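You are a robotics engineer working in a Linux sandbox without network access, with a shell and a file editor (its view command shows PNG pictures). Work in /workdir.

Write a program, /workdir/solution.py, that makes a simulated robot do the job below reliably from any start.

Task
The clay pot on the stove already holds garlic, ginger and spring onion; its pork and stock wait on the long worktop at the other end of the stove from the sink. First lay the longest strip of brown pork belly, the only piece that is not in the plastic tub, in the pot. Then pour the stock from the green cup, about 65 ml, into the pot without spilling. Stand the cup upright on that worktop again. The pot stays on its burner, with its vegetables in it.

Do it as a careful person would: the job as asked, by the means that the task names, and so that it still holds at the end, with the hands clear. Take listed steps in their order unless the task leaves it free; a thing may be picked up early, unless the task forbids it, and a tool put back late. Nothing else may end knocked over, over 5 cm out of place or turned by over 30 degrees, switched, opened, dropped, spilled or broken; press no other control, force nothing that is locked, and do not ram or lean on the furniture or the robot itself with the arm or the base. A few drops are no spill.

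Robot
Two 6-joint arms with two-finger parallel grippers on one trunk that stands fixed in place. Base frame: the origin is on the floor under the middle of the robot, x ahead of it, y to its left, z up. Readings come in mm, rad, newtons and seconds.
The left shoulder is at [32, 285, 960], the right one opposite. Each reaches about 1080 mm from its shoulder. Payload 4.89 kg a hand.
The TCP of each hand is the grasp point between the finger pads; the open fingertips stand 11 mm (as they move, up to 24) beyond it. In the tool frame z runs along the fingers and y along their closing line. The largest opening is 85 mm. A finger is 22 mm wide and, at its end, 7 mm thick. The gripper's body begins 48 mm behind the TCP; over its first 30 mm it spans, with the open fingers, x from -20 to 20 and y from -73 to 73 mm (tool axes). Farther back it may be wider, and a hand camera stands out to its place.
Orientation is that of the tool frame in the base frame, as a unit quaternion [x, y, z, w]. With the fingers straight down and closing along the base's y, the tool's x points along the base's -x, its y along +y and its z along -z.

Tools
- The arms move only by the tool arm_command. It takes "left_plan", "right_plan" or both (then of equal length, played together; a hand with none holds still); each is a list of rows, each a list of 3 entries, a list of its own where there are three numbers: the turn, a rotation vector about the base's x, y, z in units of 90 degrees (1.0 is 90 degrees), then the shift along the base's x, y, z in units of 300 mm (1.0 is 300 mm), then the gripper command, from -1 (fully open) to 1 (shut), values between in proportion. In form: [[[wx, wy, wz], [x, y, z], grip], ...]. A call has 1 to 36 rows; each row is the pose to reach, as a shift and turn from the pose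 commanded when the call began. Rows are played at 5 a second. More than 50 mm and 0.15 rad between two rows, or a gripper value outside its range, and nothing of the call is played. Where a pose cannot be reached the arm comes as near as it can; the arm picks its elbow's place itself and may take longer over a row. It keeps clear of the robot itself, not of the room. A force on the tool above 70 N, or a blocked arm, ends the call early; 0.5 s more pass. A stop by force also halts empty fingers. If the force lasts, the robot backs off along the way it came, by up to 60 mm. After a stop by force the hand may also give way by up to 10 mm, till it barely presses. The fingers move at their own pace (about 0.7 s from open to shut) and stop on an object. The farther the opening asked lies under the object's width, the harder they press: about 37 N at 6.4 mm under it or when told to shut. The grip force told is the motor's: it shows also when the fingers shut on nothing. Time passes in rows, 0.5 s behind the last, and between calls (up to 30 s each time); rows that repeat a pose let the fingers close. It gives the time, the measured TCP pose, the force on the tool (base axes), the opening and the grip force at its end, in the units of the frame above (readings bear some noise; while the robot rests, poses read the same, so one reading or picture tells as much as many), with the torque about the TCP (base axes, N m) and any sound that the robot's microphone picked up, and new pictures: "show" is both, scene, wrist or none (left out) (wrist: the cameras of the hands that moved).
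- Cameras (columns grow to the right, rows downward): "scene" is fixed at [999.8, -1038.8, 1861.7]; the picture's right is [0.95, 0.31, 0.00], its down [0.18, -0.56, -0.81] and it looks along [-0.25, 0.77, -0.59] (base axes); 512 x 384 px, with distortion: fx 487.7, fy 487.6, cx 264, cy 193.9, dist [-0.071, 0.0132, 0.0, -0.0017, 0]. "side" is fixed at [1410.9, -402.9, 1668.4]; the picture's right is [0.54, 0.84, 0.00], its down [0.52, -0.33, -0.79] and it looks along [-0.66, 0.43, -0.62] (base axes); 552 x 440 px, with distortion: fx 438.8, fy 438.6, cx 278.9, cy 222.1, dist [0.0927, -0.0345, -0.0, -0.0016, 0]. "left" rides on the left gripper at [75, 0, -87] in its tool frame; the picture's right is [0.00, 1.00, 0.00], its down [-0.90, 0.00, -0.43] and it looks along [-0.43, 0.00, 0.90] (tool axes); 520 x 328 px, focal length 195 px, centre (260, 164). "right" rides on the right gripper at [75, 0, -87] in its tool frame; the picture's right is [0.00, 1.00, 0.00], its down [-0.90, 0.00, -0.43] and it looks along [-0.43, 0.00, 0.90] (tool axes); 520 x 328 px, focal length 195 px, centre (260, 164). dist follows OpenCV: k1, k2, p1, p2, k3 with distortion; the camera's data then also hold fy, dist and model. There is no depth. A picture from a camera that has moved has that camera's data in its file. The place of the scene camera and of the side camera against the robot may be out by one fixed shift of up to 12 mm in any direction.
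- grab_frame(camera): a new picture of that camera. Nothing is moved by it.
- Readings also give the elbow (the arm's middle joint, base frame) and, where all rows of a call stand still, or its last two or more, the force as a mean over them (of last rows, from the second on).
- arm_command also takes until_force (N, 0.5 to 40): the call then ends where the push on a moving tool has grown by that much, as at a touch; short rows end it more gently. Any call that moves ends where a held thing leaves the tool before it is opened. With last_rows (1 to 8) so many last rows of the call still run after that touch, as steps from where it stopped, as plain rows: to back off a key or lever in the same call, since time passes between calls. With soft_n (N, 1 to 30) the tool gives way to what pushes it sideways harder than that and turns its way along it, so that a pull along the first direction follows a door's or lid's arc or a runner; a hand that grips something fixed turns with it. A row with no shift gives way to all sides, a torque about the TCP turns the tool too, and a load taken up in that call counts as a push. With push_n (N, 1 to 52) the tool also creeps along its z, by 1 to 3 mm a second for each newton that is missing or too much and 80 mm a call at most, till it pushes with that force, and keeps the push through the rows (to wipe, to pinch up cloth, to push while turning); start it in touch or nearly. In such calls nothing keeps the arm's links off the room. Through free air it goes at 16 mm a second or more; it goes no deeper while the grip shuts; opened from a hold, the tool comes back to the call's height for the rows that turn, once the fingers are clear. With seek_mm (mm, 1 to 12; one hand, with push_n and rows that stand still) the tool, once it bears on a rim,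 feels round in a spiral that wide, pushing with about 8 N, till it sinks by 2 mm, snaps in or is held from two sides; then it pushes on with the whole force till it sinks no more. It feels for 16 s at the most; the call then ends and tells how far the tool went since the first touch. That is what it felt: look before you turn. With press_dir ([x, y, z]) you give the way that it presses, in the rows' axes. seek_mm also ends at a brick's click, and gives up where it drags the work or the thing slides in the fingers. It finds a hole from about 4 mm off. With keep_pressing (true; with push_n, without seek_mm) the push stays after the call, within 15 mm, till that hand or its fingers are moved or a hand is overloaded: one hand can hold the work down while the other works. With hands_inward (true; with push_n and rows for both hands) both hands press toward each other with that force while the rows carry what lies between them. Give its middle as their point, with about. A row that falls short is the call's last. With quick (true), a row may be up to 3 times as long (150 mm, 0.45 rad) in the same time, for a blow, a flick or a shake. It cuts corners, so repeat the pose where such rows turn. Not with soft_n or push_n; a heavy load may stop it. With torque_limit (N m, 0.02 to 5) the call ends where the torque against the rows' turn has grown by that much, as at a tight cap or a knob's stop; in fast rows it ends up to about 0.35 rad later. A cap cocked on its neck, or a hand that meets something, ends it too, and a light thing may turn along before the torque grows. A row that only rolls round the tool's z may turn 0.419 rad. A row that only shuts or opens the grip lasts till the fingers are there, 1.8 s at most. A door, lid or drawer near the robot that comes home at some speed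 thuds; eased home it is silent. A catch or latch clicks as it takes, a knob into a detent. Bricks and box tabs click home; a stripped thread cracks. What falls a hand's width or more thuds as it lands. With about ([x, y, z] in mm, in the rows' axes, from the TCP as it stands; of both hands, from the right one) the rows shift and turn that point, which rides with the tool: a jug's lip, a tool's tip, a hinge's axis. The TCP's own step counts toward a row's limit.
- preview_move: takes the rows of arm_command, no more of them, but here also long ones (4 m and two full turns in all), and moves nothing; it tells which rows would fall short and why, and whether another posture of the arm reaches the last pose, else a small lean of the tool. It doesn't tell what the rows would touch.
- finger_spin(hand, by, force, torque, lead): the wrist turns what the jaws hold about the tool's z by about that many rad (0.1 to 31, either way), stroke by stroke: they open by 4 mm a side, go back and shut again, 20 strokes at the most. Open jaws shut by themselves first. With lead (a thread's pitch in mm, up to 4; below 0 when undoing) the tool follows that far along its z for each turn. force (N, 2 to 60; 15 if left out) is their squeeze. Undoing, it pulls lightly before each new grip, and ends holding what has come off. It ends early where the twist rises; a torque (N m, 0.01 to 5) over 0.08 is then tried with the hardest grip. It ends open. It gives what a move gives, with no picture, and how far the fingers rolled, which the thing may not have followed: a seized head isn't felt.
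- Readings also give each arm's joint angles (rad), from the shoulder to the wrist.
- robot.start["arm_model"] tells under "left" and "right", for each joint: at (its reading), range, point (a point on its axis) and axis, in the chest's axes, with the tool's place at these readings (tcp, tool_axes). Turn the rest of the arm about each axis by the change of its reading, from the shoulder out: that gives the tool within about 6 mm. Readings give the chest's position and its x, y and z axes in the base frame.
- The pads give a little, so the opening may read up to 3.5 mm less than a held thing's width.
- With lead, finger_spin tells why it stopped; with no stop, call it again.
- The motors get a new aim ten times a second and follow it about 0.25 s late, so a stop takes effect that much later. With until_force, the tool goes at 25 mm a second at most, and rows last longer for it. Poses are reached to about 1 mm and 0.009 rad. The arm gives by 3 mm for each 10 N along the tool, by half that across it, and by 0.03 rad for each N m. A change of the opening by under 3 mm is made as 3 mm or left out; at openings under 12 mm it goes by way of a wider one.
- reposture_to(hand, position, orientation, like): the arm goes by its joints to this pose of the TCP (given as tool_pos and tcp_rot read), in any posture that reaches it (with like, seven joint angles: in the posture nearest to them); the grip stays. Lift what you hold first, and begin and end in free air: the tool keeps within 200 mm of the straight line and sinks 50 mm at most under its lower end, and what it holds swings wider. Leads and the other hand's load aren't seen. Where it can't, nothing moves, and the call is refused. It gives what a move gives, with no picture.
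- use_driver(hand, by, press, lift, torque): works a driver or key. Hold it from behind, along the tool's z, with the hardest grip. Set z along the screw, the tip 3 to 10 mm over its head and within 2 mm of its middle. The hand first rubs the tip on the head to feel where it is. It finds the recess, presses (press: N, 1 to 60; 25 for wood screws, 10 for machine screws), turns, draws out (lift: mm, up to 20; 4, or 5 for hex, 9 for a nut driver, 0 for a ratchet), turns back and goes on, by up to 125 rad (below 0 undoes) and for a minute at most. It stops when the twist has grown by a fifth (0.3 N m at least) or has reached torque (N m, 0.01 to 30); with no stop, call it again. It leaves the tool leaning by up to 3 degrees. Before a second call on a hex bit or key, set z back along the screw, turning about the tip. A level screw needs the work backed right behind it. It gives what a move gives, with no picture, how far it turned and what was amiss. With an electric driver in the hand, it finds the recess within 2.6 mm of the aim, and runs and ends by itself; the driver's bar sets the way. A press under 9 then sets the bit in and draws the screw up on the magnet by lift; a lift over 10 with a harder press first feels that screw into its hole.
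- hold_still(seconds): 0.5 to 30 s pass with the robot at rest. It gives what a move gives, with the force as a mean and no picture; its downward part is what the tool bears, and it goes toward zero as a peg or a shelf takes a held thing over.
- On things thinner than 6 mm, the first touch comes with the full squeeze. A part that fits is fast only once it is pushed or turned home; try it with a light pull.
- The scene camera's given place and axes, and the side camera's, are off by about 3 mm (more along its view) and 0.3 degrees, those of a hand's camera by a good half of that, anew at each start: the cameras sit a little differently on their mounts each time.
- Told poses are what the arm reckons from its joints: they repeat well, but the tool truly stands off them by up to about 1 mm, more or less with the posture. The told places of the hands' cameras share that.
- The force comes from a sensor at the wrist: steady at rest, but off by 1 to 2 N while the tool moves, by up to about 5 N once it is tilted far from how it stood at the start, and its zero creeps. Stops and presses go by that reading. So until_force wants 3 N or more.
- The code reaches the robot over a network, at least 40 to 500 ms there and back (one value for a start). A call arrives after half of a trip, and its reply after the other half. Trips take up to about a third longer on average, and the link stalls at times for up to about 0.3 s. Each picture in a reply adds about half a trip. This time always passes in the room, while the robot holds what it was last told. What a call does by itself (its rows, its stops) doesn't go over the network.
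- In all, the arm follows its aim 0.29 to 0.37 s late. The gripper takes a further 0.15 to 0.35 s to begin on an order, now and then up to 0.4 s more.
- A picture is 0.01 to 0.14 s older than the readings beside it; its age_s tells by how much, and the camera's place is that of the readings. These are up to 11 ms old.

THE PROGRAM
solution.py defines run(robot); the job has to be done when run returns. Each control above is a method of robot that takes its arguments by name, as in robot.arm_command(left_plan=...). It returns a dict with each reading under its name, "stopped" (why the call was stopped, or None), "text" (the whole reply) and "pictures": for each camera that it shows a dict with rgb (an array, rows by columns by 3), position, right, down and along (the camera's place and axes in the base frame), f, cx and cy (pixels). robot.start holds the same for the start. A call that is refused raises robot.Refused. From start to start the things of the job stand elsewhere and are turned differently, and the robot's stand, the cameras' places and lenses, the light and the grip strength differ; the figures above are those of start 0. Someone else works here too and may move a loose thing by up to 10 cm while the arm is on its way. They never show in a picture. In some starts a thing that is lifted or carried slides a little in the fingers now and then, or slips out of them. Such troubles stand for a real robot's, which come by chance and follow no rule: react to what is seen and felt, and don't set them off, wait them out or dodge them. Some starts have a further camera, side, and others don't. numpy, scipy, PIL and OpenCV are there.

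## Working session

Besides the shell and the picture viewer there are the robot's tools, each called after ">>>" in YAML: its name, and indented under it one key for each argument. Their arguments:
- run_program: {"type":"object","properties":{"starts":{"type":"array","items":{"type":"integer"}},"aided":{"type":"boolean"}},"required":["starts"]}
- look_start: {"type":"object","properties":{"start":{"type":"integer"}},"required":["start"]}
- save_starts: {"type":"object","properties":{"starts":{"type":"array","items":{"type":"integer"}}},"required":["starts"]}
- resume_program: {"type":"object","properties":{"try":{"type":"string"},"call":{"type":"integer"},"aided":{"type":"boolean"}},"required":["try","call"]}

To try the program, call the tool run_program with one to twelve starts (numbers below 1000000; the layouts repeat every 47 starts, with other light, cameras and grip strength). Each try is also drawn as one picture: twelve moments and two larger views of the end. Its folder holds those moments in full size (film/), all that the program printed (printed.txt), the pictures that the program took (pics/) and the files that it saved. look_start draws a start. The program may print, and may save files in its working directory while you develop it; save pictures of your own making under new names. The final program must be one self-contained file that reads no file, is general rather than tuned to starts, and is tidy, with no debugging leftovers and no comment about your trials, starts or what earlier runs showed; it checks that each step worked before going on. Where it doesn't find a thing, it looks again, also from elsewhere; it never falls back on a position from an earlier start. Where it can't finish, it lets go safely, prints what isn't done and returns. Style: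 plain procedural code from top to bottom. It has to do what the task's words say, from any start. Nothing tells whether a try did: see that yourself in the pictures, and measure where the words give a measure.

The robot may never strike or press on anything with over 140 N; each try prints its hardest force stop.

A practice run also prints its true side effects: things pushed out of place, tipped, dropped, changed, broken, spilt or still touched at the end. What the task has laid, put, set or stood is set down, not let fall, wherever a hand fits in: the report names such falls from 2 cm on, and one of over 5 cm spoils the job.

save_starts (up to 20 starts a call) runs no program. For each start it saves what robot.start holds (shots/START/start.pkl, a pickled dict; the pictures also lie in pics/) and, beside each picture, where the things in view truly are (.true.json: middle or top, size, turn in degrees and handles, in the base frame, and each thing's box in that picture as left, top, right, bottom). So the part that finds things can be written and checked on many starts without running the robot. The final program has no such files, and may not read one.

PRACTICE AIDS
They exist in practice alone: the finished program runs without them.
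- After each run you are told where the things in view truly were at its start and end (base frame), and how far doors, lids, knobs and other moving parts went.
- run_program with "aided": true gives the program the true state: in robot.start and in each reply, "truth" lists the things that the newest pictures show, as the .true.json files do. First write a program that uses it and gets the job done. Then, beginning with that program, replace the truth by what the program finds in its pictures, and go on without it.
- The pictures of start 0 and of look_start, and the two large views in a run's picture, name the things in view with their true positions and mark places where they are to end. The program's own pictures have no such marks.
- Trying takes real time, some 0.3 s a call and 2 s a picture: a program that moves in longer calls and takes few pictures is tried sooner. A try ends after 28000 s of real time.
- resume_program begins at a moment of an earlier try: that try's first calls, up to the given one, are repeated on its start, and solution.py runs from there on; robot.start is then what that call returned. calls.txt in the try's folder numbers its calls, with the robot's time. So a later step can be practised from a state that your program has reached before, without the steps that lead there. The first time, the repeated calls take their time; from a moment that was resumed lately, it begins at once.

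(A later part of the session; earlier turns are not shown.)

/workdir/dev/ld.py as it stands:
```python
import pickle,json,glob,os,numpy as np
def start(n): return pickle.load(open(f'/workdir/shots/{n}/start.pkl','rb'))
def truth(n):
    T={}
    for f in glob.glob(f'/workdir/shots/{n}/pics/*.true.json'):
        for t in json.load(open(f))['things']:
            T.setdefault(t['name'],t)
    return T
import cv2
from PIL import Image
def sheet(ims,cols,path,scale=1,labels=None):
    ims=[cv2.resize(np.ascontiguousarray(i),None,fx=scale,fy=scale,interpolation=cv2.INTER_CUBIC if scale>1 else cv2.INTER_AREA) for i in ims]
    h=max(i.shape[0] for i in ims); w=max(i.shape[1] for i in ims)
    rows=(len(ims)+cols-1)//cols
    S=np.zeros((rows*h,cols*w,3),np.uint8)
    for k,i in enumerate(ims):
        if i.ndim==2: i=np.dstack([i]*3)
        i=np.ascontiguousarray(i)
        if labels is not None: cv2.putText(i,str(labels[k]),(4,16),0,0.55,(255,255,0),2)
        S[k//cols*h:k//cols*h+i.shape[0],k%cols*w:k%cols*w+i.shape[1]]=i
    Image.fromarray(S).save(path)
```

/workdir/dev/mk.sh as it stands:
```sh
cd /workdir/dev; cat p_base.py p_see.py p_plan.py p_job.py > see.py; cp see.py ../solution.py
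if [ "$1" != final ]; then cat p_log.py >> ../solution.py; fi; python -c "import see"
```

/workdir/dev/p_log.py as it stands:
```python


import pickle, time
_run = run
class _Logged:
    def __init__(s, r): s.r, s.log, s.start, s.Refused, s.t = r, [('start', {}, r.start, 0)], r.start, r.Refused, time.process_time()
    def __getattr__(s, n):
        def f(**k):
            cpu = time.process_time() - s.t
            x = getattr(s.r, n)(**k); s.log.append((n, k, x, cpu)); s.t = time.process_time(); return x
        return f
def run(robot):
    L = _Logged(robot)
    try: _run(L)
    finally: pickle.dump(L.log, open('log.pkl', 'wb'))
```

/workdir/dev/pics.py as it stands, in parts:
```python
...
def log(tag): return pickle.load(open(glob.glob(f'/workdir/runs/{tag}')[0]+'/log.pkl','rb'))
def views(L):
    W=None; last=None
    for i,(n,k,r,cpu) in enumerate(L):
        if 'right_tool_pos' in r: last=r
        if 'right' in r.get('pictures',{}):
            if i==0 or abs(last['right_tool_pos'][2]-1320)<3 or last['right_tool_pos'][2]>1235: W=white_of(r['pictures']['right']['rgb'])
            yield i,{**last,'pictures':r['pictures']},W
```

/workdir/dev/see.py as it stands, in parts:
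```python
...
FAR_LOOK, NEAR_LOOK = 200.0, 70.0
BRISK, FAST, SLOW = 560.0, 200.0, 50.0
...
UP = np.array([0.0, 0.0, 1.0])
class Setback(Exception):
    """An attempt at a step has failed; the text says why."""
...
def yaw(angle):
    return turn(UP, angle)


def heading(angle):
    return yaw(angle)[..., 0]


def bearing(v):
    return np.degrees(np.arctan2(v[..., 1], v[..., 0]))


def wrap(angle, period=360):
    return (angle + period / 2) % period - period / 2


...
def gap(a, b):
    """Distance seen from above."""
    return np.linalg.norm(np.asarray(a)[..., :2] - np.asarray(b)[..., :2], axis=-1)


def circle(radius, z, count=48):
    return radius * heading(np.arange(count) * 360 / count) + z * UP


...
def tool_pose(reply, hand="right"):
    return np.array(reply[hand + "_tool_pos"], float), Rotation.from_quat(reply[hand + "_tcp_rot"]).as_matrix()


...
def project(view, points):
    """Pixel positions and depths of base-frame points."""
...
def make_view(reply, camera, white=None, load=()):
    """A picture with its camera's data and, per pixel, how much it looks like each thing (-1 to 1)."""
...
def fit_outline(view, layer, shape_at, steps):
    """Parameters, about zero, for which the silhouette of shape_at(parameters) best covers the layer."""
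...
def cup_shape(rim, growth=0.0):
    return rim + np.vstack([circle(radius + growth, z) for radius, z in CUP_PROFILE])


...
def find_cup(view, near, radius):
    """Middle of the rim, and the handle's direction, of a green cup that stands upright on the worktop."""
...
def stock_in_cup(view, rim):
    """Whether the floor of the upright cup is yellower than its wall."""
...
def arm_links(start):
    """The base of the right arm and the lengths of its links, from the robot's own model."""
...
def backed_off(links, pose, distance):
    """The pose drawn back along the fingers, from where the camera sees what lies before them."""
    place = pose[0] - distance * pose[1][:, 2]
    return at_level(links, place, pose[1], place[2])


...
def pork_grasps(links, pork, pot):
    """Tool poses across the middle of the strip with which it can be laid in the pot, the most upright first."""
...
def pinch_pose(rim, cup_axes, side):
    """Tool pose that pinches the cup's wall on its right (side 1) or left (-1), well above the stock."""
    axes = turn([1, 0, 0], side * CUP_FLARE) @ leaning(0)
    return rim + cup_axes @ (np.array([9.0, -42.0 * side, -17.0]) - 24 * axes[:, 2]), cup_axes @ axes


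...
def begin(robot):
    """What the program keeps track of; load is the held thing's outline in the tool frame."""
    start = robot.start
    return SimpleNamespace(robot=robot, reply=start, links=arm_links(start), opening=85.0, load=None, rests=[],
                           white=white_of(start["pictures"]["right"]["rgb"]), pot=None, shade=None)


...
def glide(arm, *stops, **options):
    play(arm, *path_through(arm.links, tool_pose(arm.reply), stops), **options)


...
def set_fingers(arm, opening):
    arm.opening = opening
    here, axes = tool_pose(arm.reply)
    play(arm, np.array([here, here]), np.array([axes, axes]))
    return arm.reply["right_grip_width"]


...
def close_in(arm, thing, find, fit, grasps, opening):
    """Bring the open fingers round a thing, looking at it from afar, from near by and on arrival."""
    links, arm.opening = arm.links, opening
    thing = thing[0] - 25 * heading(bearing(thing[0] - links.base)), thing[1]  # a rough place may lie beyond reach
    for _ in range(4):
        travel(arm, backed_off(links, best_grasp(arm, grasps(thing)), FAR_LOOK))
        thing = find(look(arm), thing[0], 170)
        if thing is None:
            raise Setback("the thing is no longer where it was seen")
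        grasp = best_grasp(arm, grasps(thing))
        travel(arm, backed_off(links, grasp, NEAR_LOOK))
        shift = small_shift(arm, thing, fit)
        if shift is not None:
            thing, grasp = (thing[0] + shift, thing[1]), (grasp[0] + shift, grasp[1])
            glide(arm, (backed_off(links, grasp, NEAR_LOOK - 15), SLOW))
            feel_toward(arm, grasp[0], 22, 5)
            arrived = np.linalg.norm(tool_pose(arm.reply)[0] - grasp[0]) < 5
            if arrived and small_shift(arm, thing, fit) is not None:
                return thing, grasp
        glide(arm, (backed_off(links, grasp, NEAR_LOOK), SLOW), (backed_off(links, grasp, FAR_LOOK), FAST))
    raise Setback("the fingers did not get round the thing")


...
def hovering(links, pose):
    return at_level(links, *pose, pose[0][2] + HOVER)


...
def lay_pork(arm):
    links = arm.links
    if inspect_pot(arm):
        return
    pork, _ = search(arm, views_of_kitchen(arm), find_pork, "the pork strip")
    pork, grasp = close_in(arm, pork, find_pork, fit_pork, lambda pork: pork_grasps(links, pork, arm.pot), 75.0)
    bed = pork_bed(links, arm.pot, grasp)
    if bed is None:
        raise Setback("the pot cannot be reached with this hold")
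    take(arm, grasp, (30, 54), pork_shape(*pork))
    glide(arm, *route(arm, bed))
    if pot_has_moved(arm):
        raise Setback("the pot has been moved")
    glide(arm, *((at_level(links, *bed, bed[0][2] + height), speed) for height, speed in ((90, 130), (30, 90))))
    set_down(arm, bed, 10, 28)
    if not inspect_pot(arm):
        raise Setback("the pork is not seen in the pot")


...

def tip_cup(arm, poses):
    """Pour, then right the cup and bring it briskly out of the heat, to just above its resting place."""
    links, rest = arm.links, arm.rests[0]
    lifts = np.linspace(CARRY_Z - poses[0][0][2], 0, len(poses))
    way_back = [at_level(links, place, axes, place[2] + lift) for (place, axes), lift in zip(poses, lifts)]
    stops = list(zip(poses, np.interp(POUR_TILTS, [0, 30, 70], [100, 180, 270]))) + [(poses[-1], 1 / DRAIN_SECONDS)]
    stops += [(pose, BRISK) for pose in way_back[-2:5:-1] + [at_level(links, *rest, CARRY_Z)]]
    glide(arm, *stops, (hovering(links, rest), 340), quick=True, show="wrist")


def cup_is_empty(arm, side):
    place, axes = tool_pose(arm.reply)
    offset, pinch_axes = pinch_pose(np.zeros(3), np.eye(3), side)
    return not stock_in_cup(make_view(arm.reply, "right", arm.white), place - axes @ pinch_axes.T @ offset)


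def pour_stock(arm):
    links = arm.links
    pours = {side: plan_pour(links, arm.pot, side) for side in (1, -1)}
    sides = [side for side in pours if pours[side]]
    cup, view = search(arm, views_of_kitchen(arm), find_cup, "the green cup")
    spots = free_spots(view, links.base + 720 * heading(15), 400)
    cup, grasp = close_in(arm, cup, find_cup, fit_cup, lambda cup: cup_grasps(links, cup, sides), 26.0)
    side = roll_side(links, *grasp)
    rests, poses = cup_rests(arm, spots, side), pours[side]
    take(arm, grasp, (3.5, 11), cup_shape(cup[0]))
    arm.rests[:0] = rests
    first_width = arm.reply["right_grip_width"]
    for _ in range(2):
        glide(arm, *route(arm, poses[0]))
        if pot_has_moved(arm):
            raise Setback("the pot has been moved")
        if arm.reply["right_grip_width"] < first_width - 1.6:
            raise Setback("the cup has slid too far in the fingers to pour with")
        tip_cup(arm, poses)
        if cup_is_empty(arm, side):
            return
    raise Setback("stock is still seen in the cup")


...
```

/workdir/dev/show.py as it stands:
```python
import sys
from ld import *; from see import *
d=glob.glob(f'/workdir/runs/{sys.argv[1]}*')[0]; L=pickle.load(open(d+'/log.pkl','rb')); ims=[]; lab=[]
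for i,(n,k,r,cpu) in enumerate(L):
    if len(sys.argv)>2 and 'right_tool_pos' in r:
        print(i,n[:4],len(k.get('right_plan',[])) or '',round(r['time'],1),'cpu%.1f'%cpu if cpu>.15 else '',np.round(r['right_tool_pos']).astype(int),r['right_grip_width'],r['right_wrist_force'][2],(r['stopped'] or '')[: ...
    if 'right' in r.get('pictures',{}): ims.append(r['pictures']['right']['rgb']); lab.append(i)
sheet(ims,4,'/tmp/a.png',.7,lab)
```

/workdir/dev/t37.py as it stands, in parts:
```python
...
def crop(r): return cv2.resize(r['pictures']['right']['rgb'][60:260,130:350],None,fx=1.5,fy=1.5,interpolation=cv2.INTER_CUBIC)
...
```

View /tmp/a.png

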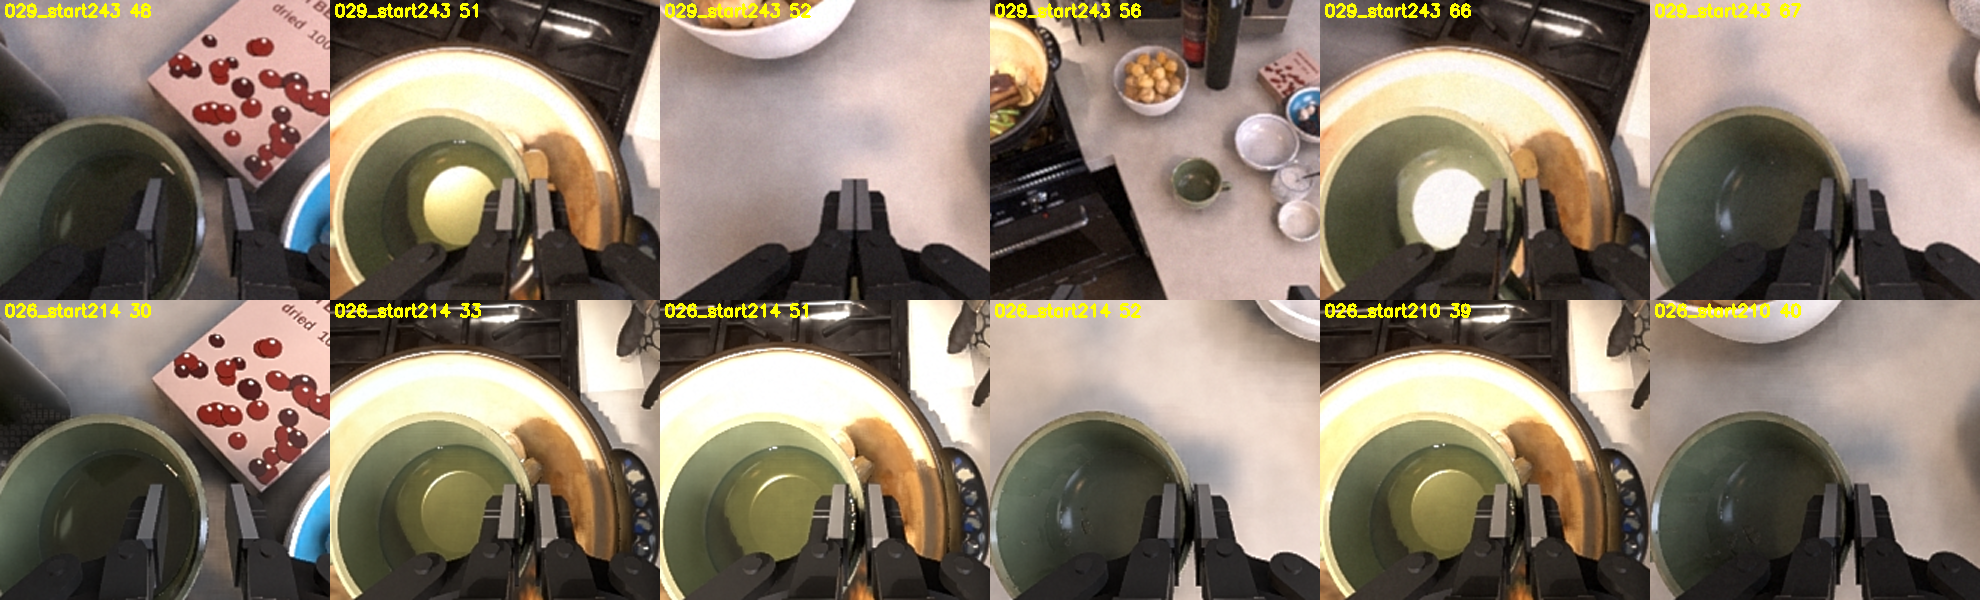

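```bash
cd /workdir/dev; python show.py 029_start303 v | cut -c1-100 | tail -24; cat pics.py; cat > t39.py <<'E'
"""stock_in_cup margin from the lookout and the far look, full versus empty"""
from pics import *
def margin(view, rim):
    def y(points):
        px=project(view,rim+points)[0][None].astype(np.float32)
        a,s=(cv2.remap(view[l],px,None,cv2.INTER_LINEAR) for l in ('yellow','seen')); return np.median(a[s>.9])
    return y(np.vstack([circle(r,-36) for r in (6,12,18)]))-y(np.vstack([circle(40.5,z) for z in (-8,-12,-16)]))
res={}
for d in sorted(glob.glob('/workdir/runs/02[4-9]_start*')+glob.glob('/workdir/runs/011_start*')):
    tag=d.split('/')[-1]; L=log(tag); links=arm_links(L[0][2])
    q=[i for i,x in enumerate(L) if x[1].get('quick')] or [len(L)-4]
    for i,r,W in views(L):
        z=r['right_tool_pos'][2]; w=r['right_grip_width']
        kind='lookout' if z>1300 and i>15 else 'far' if 1105<z<1118 and 20<w<30 else 'end' if 1045<z<1075 and 20<w<30 and i>q[0] else None
        if not kind: continue
        v=make_view(r,'right',W); cup=find_cup(v,links.base+720*heading(15),620)
        if cup: res.setdefault((kind,'empty' if i>q[0] else 'full'),[]).append(round(float(margin(v,cup[0])),2))
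for k,v in res.items(): print(k,len(v),np.round(np.percentile(v,[0,5,50,95,100]),2))
E
python t39.py
```

```text
1 arm_  4.8  [ 360 -142 1301] 85.2 0.0 
2 repo  8.7  [ 704  149 1170] 85.2 -0.3 
3 arm_ 4 10.3  [ 704  150 1170] 85.2 -0.8 
5 arm_ 16 14.8  [ 507 -275 1320] 85.2 -0.6 
7 arm_ 13 19.0 cpu0.5 [ 657 -280 1144] 75.1 0.2 
9 arm_ 7 21.9 cpu0.2 [ 676 -280 1013] 75.1 0.0 
11 arm_ 5 24.1  [ 679 -282  998] 75.1 0.0 
12 arm_ 13 27.6  [ 678 -281  943] 75.1 0.7 
14 arm_ 2 30.4  [ 677 -281  944] 39.3 2.0 
15 arm_ 29 37.0  [ 767  211 1139] 39.6 -3.5 
17 arm_ 9 40.0  [ 799  239 1032] 39.6 -2.9 
18 arm_ 31 43.6  [ 799  239 1010] 39.6 -2.0 stopped in row 14 (right hand): the force on the tool ch
19 arm_ 19 45.1  [ 799  239 1010] 39.6 -1.3 stopped in row 4 (right hand): the force on the tool cha
20 arm_ 5 47.7  [ 765  199 1101] 58.8 -0.6 
21 arm_ 17 51.9  [ 701  152 1170] 84.8 -0.8 
23 arm_ 16 56.5 cpu0.3 [ 507 -275 1320] 84.8 -0.2 
25 arm_ 15 60.8 cpu0.2 [ 906 -305 1112] 26.0 -0.7 
27 arm_ 7 63.5  [1011 -275 1015] 26.0 -0.8 
29 arm_ 5 65.7  [1021 -272 1003] 26.0 -0.1 
30 arm_ 13 69.1  [1056 -259  962] 26.0 -0.7 
32 arm_ 2 71.1  [1056 -259  962] 8.3 0.9 
33 arm_ 28 77.5  [ 858  171 1140] 7.1 -3.4 
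35 arm_ 32 85.1  [ 869 -166  978] 6.0 0.3 
36 arm_ 12 88.5  [ 827 -197 1067] 24.8 -1.0 
import sys
from ld import *; from see import *
def log(tag): return pickle.load(open(glob.glob(f'/workdir/runs/{tag}')[0]+'/log.pkl','rb'))
def views(L):
    W=None; last=None
    for i,(n,k,r,cpu) in enumerate(L):
        if 'right_tool_pos' in r: last=r
        if 'right' in r.get('pictures',{}):
            if i==0 or abs(last['right_tool_pos'][2]-1320)<3 or last['right_tool_pos'][2]>1235: W=white_of(r['pictures']['right']['rgb'])
            yield i,{**last,'pictures':r['pictures']},W
('lookout', 'full') 81 [0.05 0.09 0.25 0.34 0.37]
('lookout', 'empty') 5 [0.06 0.06 0.07 0.25 0.29]
('far', 'empty') 2 [0.02 0.02 0.02 0.03 0.03]
('far', 'full') 41 [0.17 0.23 0.28 0.32 0.34]
('end', 'empty') 39 [-0.02  0.    0.02  0.05  0.07]
```

View /tmp/a.png

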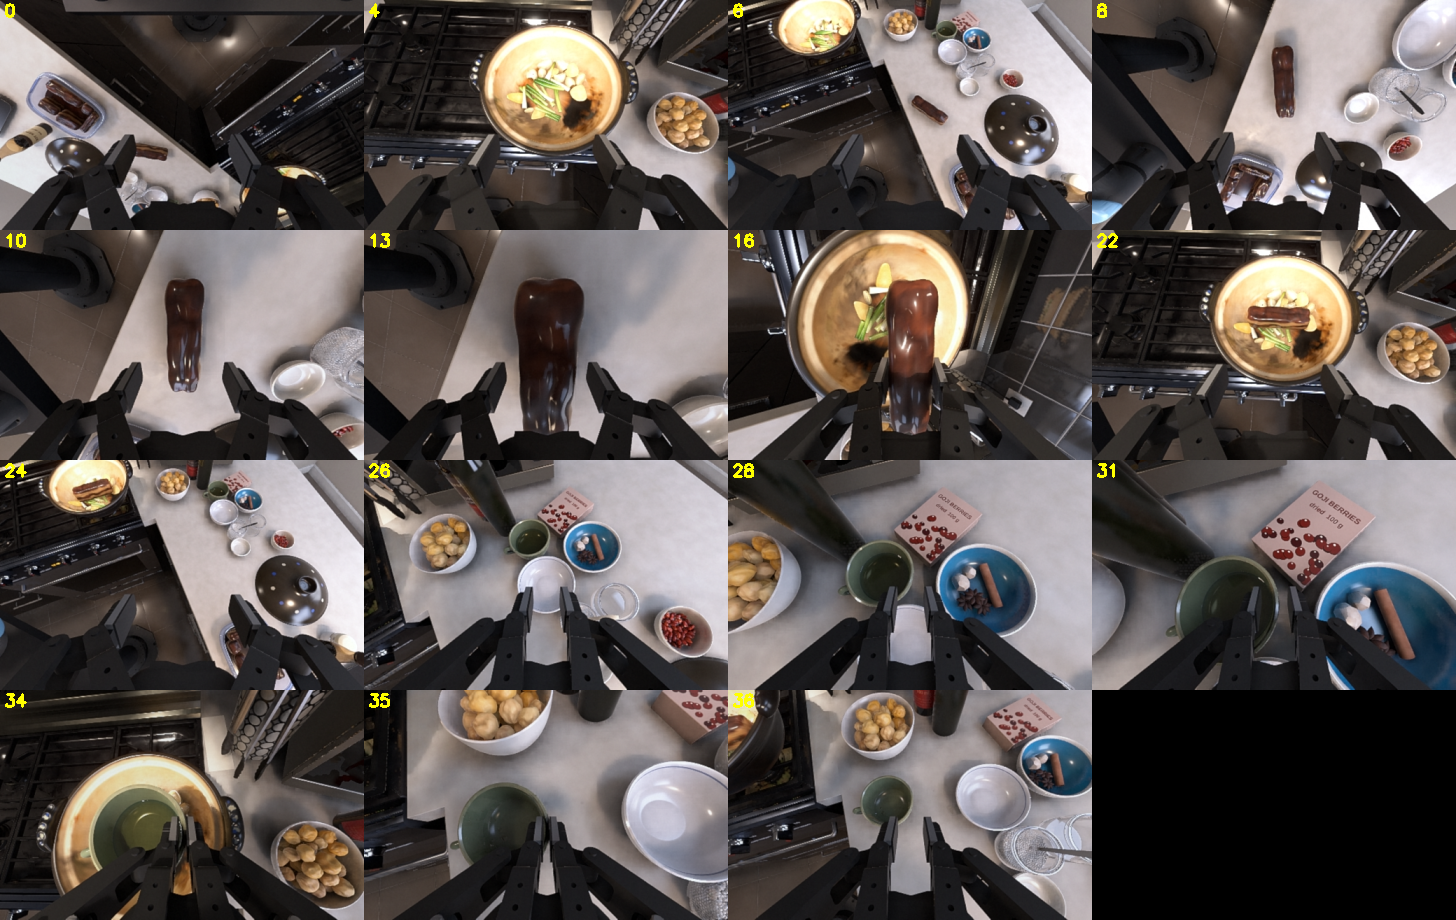

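```bash
cd /workdir/dev; python - <<'E'
from pics import *
from PIL import Image
out=[]
for d in sorted(glob.glob('/workdir/runs/02[679]_start*')):
    L=pickle.load(open(d+'/log.pkl','rb'))
    if 'last_rows' in L[-1][1]:
        q=L[-2][2]; out.append((q['right_grip_width'], round(L[-1][2]['right_tool_pos'][2]-1054), d.split('start')[1]))
print(sorted(out))
S=Image.new('RGB',(1800,1400))
for k,tag in enumerate(('029_start303','029_start235')):
    L=log(tag)
    S.paste(Image.open(sorted(glob.glob(f'/workdir/runs/{tag}/film/*'))[-1]).crop((70,0,570,400)).resize((875,700),Image.BICUBIC),(0,700*k))
    S.paste(Image.fromarray(L[-1][2]['pictures']['right']['rgb'][:,:430]).resize((918,700),Image.BICUBIC),(880,700*k))
S.save('/tmp/a.png')
E
```

```text
[(4.8, 12, '215'), (5.5, 11, '211'), (5.9, 10, '222'), (6.0, 13, '303'), (6.2, 9, '214'), (6.4, 8, '213'), (6.4, 9, '235'), (6.4, 10, '210'), (6.4, 10, '220'), (6.5, 10, '231'), (6.8, 3, '293'), (6.8, 4, '232'), (6.8, 4, '233'), (6.8, 5, '243'), (6.8, 7, '230'), (7.0, 4, '281'), (7.2, 1, '250'), (7.2, 2, '218'), (7.2, 2, '223'), (7.3, 2, '212'), (7.3, 3, '227'), (7.3, 4, '240'), (7.4, 0, '206'), (7.5, 0, '204'), (7.6, 0, '256'), (7.6, 1, '198'), (7.6, 1, '208'), (7.6, 1, '246'), (7.6, 1, '319'), (7.7, 1, '217'), (7.7, 2, '272'), (7.7, 2, '350'), (7.8, 0, '226'), (7.8, 1, '195')]
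```

View /tmp/a.png

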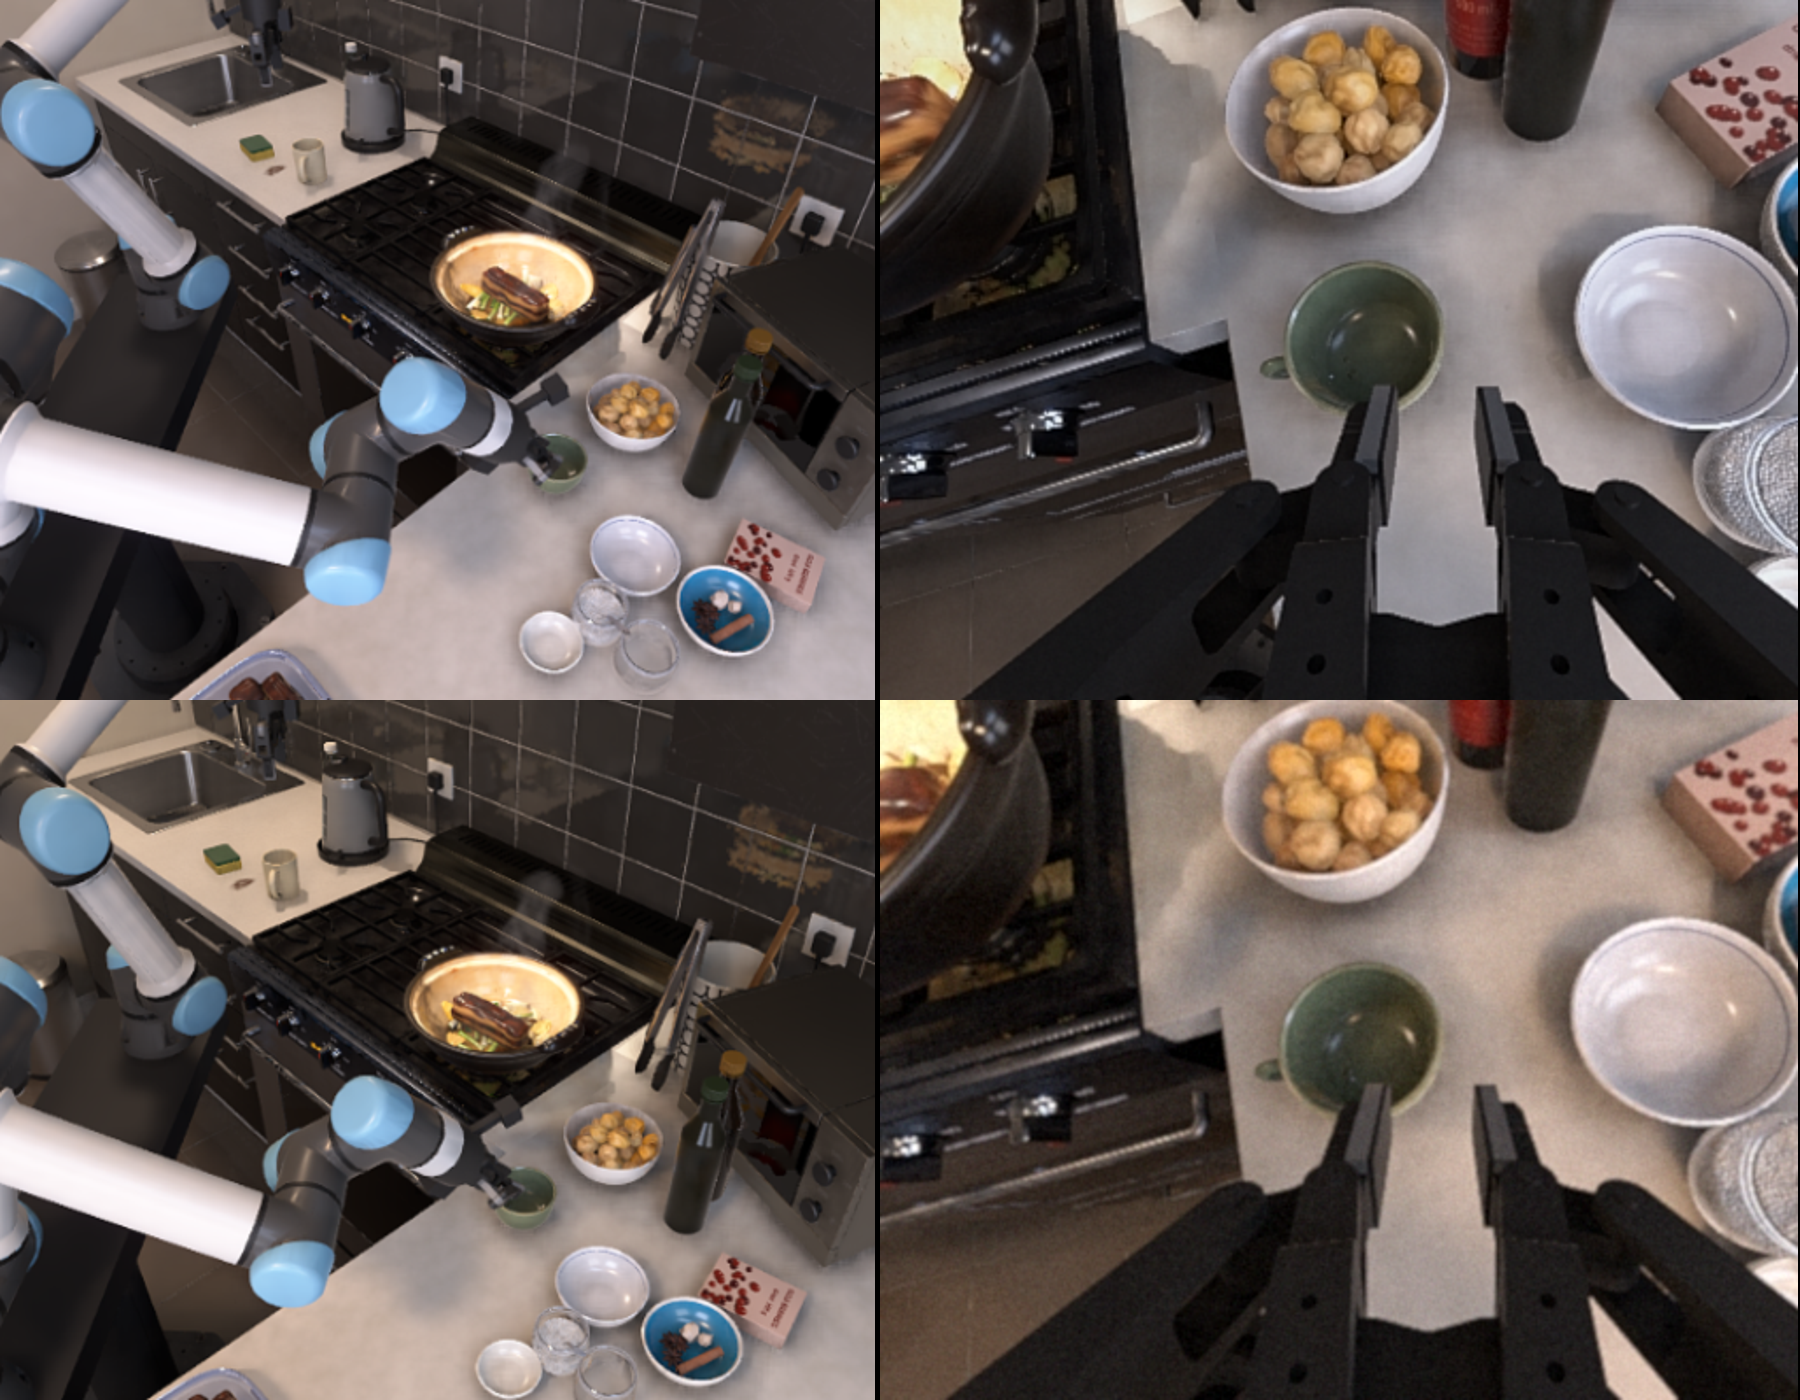

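```bash
cd /workdir/dev; python show.py 028_start222 v | cut -c1-70 | tail -16; python - <<'E'
from pics import *
# slide seen in pictures: fit the held cup's offset along the vertical and its turn
from scipy.optimize import minimize
def slide(r,W):
    place,axes=tool_pose(r); off,pa=pinch_pose(np.zeros(3),np.eye(3),1)
    rim=place-axes@pa.T@off; v=make_view(r,'right',W)
    x=fit_outline(v,'green',lambda x: cup_shape(rim+x),[4,4,-6]); return np.round(x)
for tag in ('028_start222','028_start230','029_start243','026_start211','026_start210','027_start215','029_start303','029_start246'):
    L=log(tag); print(tag,[(r['right_grip_width'],slide(r,W).tolist()) for i,r,W in views(L) if 3<r['right_grip_width']<11], L[-1][2]['right_tool_pos'][2]-1054)
E
```

```text
32 arm_ 28 74.7  [ 828  210 1140] 7.8 -3.5 
34 hold  76.2  [ 828  210 1140] 7.8 -3.4 
35 hold  78.9  [ 828  210 1140] 7.8 -3.3 
37 arm_ 32 86.3  [ 832 -135  977] 6.8 -2.7 
38 arm_ 22 91.6  [ 827  211 1139] 4.7 -2.6 
39 hold  92.7  [ 827  211 1140] 4.7 -2.7 
40 hold  95.4  [ 827  211 1140] 4.7 -2.5 
42 arm_ 21 100.6  [ 754  276 1168] 4.7 -4.2 
43 hold  105.3  [ 754  276 1168] 4.7 -4.2 
44 arm_ 20 110.1  [ 832  214 1096] 4.3 -2.8 
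45 arm_ 23 115.5  [ 832 -134  980] 4.3 2.7 
46 arm_ 22 120.8  [ 826  211 1136] 4.0 -2.5 
47 hold  122.0  [ 826  211 1136] 4.0 -2.4 
48 hold  124.6  [ 826  211 1136] 4.0 -2.5 
50 arm_ 21 129.8  [ 833 -135  982] 4.0 3.1 
51 arm_ 12 133.2  [ 792 -169 1070] 22.9 -1.5 
028_start222 [(7.8, [1.0, 4.0, -10.0]), (7.8, [1.0, 4.0, -10.0]), (6.8, [3.0, 8.0, -17.0]), (4.7, [2.0, 13.0, -25.0]), (4.0, [3.0, 15.0, -36.0]), (4.0, [4.0, 13.0, -29.0])] 16.40000000000009
028_start230 [(7.6, [-2.0, 4.0, -9.0]), (7.6, [-2.0, 6.0, -11.0]), (7.2, [4.0, 6.0, -9.0]), (6.1, [2.0, 14.0, -18.0]), (6.1, [2.0, 14.0, -18.0]), (6.1, [8.0, 10.0, -13.0])] 9.0
029_start243 [(6.4, [-1.0, 10.0, -21.0]), (6.8, [0.0, 6.0, -11.0]), (6.8, [4.0, 10.0, -19.0])] 5.099999999999909
026_start211 [(6.4, [4.0, 12.0, -18.0]), (5.5, [10.0, 11.0, -20.0])] 10.700000000000045
026_start210 [(6.4, [1.0, 4.0, -15.0]), (6.4, [5.0, 5.0, -14.0])] 9.700000000000045
027_start215 [(6.3, [-0.0, 9.0, -14.0]), (6.7, [1.0, 7.0, -9.0]), (4.8, [4.0, 13.0, -24.0])] 12.200000000000045
029_start303 [(7.1, [-1.0, 7.0, -17.0]), (6.0, [7.0, 10.0, -21.0])] 12.900000000000091
029_start246 [(7.6, [-1.0, -1.0, -8.0]), (7.6, [0.0, 0.0, -8.0])] 1.099999999999909
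```

```bash
cd /workdir/dev; python - <<'E'
from pics import *
print(truth(46)['small white bowl'])
e=[]
for d in sorted(glob.glob('/workdir/runs/02[4-9]_start*')):
    L=pickle.load(open(d+'/log.pkl','rb')); n=int(d.split('start')[1]); t=truth(n%47).get('long pork belly strip')
    i=next(i for i,x in enumerate(L) if len(x[1].get('right_plan',[]))==2); j=i-1
    while 'right_tool_pos' not in L[j][2]: j-=1
    p,a=tool_pose(L[j][2]); c=np.array(t['centre']); ang=[v for k,v in t.items() if 'turn' in k or 'yaw' in k][0]
    if gap(p,c)<15:
        q=(p-c)@yaw(ang); e.append((q[0],q[1],wrap(bearing(a[:,1])-90-ang,180),L[i][2]['right_grip_width']))
e=np.array(e); print(len(e)); print(np.round(np.percentile(e,[0,10,50,90,100],axis=0),1))
E
```

```text
Traceback (most recent call last):
  File "<stdin>", line 2, in <module>
KeyError: 'small white bowl'
```

```bash
cd /workdir/dev; python - <<'E'
from pics import *
print(next((truth(n)['small white bowl'] for n in range(47) if 'small white bowl' in truth(n)),None)); print(truth(0)['long pork belly strip'])
e=[]
for d in sorted(glob.glob('/workdir/runs/02[4-9]_start*')):
    L=pickle.load(open(d+'/log.pkl','rb')); n=int(d.split('start')[1]); t=truth(n%47).get('long pork belly strip')
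    i=next(i for i,x in enumerate(L) if len(x[1].get('right_plan',[]))==2); j=i-1
    while 'right_tool_pos' not in L[j][2]: j-=1
    p,a=tool_pose(L[j][2]); c=np.array(t['centre']); ang=[v for k,v in t.items() if 'turn' in k or 'yaw' in k][0]
    if gap(p,c)<15:
        q=(p-c)@yaw(ang); e.append((q[0],q[1],wrap(bearing(a[:,1])-90-ang,180),L[i][2]['right_grip_width']))
e=np.array(e); print(len(e)); print(np.round(np.percentile(e,[0,10,50,90,100],axis=0),1))
E
```

```text
None
{'name': 'long pork belly strip', 'centre': [692.0, -145.0, 934.0], 'size': [150.0, 42.0, 48.0], 'yaw': 60.0, 'tilt': 1, 'foot_top_z': [908.0, 959.0], 'box': [172, 259, 239, 286]}
31
[[-3.  -3.5 -2.6 38.6]
 [-2.3 -1.6 -1.7 38.8]
 [-0.3  0.4 -0.8 39. ]
 [ 2.   1.5  0.3 39.3]
 [ 4.5  3.2  2.6 39.8]]
```

```bash
cd /workdir/dev; mkdir -p bak3; cp p_*.py bak3/; python - <<'E'
s=open('p_job.py').read()
def rep(a,b):
    global s
    assert s.count(a)==1,a
    s=s.replace(a,b)
rep('''        glide(arm, (backed_off(links, grasp, NEAR_LOOK), SLOW), (backed_off(links, grasp, FAR_LOOK), FAST))
    raise''','''        glide(arm, (backed_off(links, grasp, NEAR_LOOK), SLOW), (backed_off(links, grasp, FAR_LOOK), FAST))
        arm.opening = 0.88 * opening  # the thing may now stand close to another
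    raise''')
rep("pork_grasps(links, pork, arm.pot), 75.0)","pork_grasps(links, pork, arm.pot), 62.0)")
rep('''pot=None, shade=None)''','''pot=None, shade=None, tipped=False)''')
rep('''find_cup, "the green cup")
''','''find_cup, "the green cup")
    if arm.tipped and not stock_in_cup(view, cup[0]):
        return
''')
rep('''        tip_cup(arm, poses)
''','''        arm.tipped = True
        tip_cup(arm, poses)
''')
open('p_job.py','w').write(s)
E
sh mk.sh; awk 'length>120{print FILENAME": "FNR": "length}' see.py
```

```text
(no output)
```

>>> run_program:
  starts: [281,243,208]
  aided: true

```text
start 281: the program ran to its end; ended at 83 s after 35 calls; force stops 0; side effects: none; picture: runs/030_start281/film.png
truly, at the start (base frame, mm): long pork belly strip middle [814.0, -195.0, 934.0], turned 50.0 degrees; clay pot middle [813.0, 318.0, 993.0], turned -135.0 degrees; green cup middle [1044.0, -136.0, 935.0], turned 127.0 degrees; worktop top [686.0, -629.0, 910.0], turned -135.0 degrees; garlic clove middle [743.0, 327.0, 954.0], turned 156.0 degrees; ginger slice middle [741.0, 372.0, 963.0], turned -146.0 degrees; oven dial middle [510.0, 357.0, 866.0], turned to 0.0 degrees (shut 0.0, open 270.0); ginger slice middle [756.0, 305.0, 952.0], turned -135.0 degrees; rear right burner knob middle [607.0, 260.0, 866.0], turned to 0.0 degrees (shut 0.0, open 270.0); spring onion piece middle [755.0, 359.0, 959.0], turned 50.0 degrees; spring onion piece middle [771.0, 272.0, 954.0], turned -68.0 degrees; spring onion piece middle [771.0, 287.0, 955.0], turned -62.0 degrees; spring onion piece middle [776.0, 306.0, 956.0], turned 106.0 degrees; spring onion piece middle [769.0, 357.0, 953.0], turned -86.0 degrees; spring onion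 piece middle [780.0, 345.0, 952.0], turned 100.0 degrees; spring onion piece middle [788.0, 352.0, 952.0], turned 97.0 degrees
truly, at the end (base frame, mm): long pork belly strip middle [798.0, 311.0, 980.0], turned 144.0 degrees; clay pot middle [813.0, 318.0, 993.0], turned -135.0 degrees; green cup middle [854.0, -43.0, 935.0], turned 131.0 degrees; worktop top [686.0, -629.0, 910.0], turned -135.0 degrees; small white bowl middle [958.0, -206.0, 931.0], turned -135.0 degrees; sugar jar middle [900.0, -286.0, 937.0], turned -135.0 degrees; sugar spoon middle [910.0, -306.0, 951.0], turned -70.0 degrees; peeled chestnut middle [958.0, 16.0, 952.0], turned 127.0 degrees; peeled chestnut middle [989.0, -4.0, 962.0], turned 118.0 degrees; peeled chestnut middle [955.0, 41.0, 963.0], turned 111.0 degrees; peeled chestnut middle [983.0, 4.0, 944.0], turned -71.0 degrees; peeled chestnut middle [984.0, 19.0, 966.0], turned -140.0 degrees; peeled chestnut middle [953.0, 35.0, 940.0], turned -118.0 degrees; sauce dish middle [836.0, -323.0, 923.0], turned -135.0 degrees; peeled chestnut middle [976.0, 52.0, 973.0], turned 46.0 degrees; peeled chestnut middle [990.0, 31.0, 948.0], turned 79.0 degrees
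truly, parts that move: oven dial turns from 0 (shut) to 270 (open) degrees: 0 at the start, 0 to 0 on the way, 0 at the end; rear right burner knob turns from 0 (shut) to 270 (open) degrees: 0 at the start, 0 to 0 on the way, 0 at the end; front left burner knob turns from 0 (shut) to 270 (open) degrees: 0 at the start, 0 to 0 on the way, 0 at the end; rear left burner knob turns from 0 (shut) to 270 (open) degrees: 0 at the start, 0 to 0 on the way, 0 at the end
Done.

start 243: the program ran to its end; ended at 87 s after 36 calls; force stops 0; side effects: none; picture: runs/030_start243/film.png
truly, at the start (base frame, mm): long pork belly strip middle [797.0, -126.0, 934.0], turned 1.0 degrees; clay pot middle [742.0, 248.0, 993.0], turned -135.0 degrees; green cup middle [973.0, -207.0, 935.0], turned 127.0 degrees; worktop top [615.0, -700.0, 910.0], turned -135.0 degrees
truly, at the end (base frame, mm): long pork belly strip middle [737.0, 248.0, 981.0], turned -39.0 degrees; clay pot middle [742.0, 248.0, 993.0], turned -135.0 degrees; green cup middle [781.0, -119.0, 935.0], turned 137.0 degrees; worktop top [615.0, -700.0, 910.0], turned -135.0 degrees; small white bowl middle [887.0, -276.0, 931.0], turned -135.0 degrees; sugar jar middle [830.0, -357.0, 937.0], turned -135.0 degrees; sugar spoon middle [839.0, -376.0, 951.0], turned -70.0 degrees; peeled chestnut middle [888.0, -55.0, 952.0], turned 127.0 degrees; peeled chestnut middle [918.0, -74.0, 962.0], turned 118.0 degrees; peeled chestnut middle [884.0, -30.0, 963.0], turned 111.0 degrees; peeled chestnut middle [912.0, -67.0, 944.0], turned -71.0 degrees; peeled chestnut middle [913.0, -52.0, 966.0], turned -140.0 degrees; sauce dish middle [766.0, -394.0, 923.0], turned -135.0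 degrees; peeled chestnut middle [883.0, -36.0, 940.0], turned -118.0 degrees; peeled chestnut middle [906.0, -18.0, 973.0], turned 46.0 degrees; peeled chestnut middle [919.0, -40.0, 948.0], turned 79.0 degrees
Done.

start 208: the program ran to its end; ended at 127 s after 53 calls; force stops 0; side effects: none; picture: runs/030_start208/film.png
truly, at the start (base frame, mm): long pork belly strip middle [607.0, -269.0, 934.0], turned 159.0 degrees; clay pot middle [742.0, 248.0, 993.0], turned -135.0 degrees; green cup middle [843.0, -134.0, 935.0], turned 136.0 degrees; worktop top [615.0, -700.0, 910.0], turned -135.0 degrees; ginger slice middle [670.0, 301.0, 963.0], turned -146.0 degrees; garlic clove middle [672.0, 256.0, 954.0], turned 156.0 degrees; spring onion piece middle [684.0, 288.0, 959.0], turned 50.0 degrees; ginger slice middle [685.0, 234.0, 952.0], turned -135.0 degrees; spring onion piece middle [698.0, 287.0, 953.0], turned -86.0 degrees; spring onion piece middle [706.0, 236.0, 956.0], turned 106.0 degrees; spring onion piece middle [700.0, 216.0, 955.0], turned -62.0 degrees; spring onion piece middle [700.0, 201.0, 954.0], turned -68.0 degrees; spring onion piece middle [709.0, 274.0, 952.0], turned 100.0 degrees; spring onion piece middle [717.0, 281.0, 952.0], turned 97.0 degrees; spring onion piece middle [728.0, 268.0, 956.0], turned 91.0 degrees; spring onion piece middle [734.0, 255.0, 952.0], turned 77.0 degrees
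truly, at the end (base frame, mm): long pork belly strip middle [737.0, 250.0, 981.0], turned 142.0 degrees; clay pot middle [742.0, 248.0, 993.0], turned -135.0 degrees; green cup middle [702.0, -194.0, 935.0], turned 142.0 degrees; sauce dish middle [766.0, -394.0, 923.0], turned -135.0 degrees; sugar jar middle [830.0, -357.0, 937.0], turned -135.0 degrees; sugar spoon middle [839.0, -376.0, 951.0], turned -70.0 degrees; small white bowl middle [887.0, -276.0, 931.0], turned -135.0 degrees; empty glass jar middle [880.0, -416.0, 939.0], turned -135.0 degrees; peeled chestnut middle [888.0, -55.0, 952.0], turned 127.0 degrees; peeled chestnut middle [918.0, -74.0, 962.0], turned 118.0 degrees; star anise middle [971.0, -343.0, 921.0], turned -135.0 degrees; peeled chestnut middle [884.0, -30.0, 963.0], turned 111.0 degrees; medium burner cap middle [407.0, 580.0, 918.0], turned -135.0 degrees; narrow pork belly strip middle [458.0, -486.0, 935.0], turned -43.0 degrees; peeled chestnut middle [913.0, -52.0, 966.0], turned -140.0 degrees; star anise middle [971.0, -366.0, 923.0], turned -116.0 degrees
truly, parts that move: front left burner knob turns from 0 (shut) to 270 (open) degrees: 0 at the start, 0 to 0 on the way, 0 at the end; rear left burner knob turns from 0 (shut) to 270 (open) degrees: 0 at the start, 0 to 0 on the way, 0 at the end; cutlery drawer slides from 0 (shut) to 420 (open) mm: 0 at the start, 0 to 0 on the way, 0 at the end
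Setback: the load slipped out of the fingers
Done.
```

```bash
cd /workdir/dev; python - <<'E'
s=open('p_job.py').read()
def rep(a,b):
    global s
    assert s.count(a)==1,a
    s=s.replace(a,b)
rep('''    if arm.tipped and not stock_in_cup(view, cup[0]):
        return
''','')
rep('''    arm.rests[:0] = rests
''','''    if arm.tipped:  # a cup that got away after the pour only needs standing properly
        glide(arm, (hovering(links, grasp), SLOW), show="wrist")
        if cup_is_empty(arm, side):
            return
    arm.rests[:0] = rests
''')
open('p_job.py','w').write(s)
E
sh mk.sh; cat > probe_drop.py <<'E'

_tip = tip_cup
def tip_cup(arm, poses):
    _tip(arm, poses)
    here, axes = tool_pose(arm.reply)
    glide(arm, ((here + 55 * UP, axes), 130)); arm.load = None; set_fingers(arm, 30)
    raise Setback('forced drop')
E
cat see.py probe_drop.py p_log.py > ../solution.py
```

```text
(no output)
```

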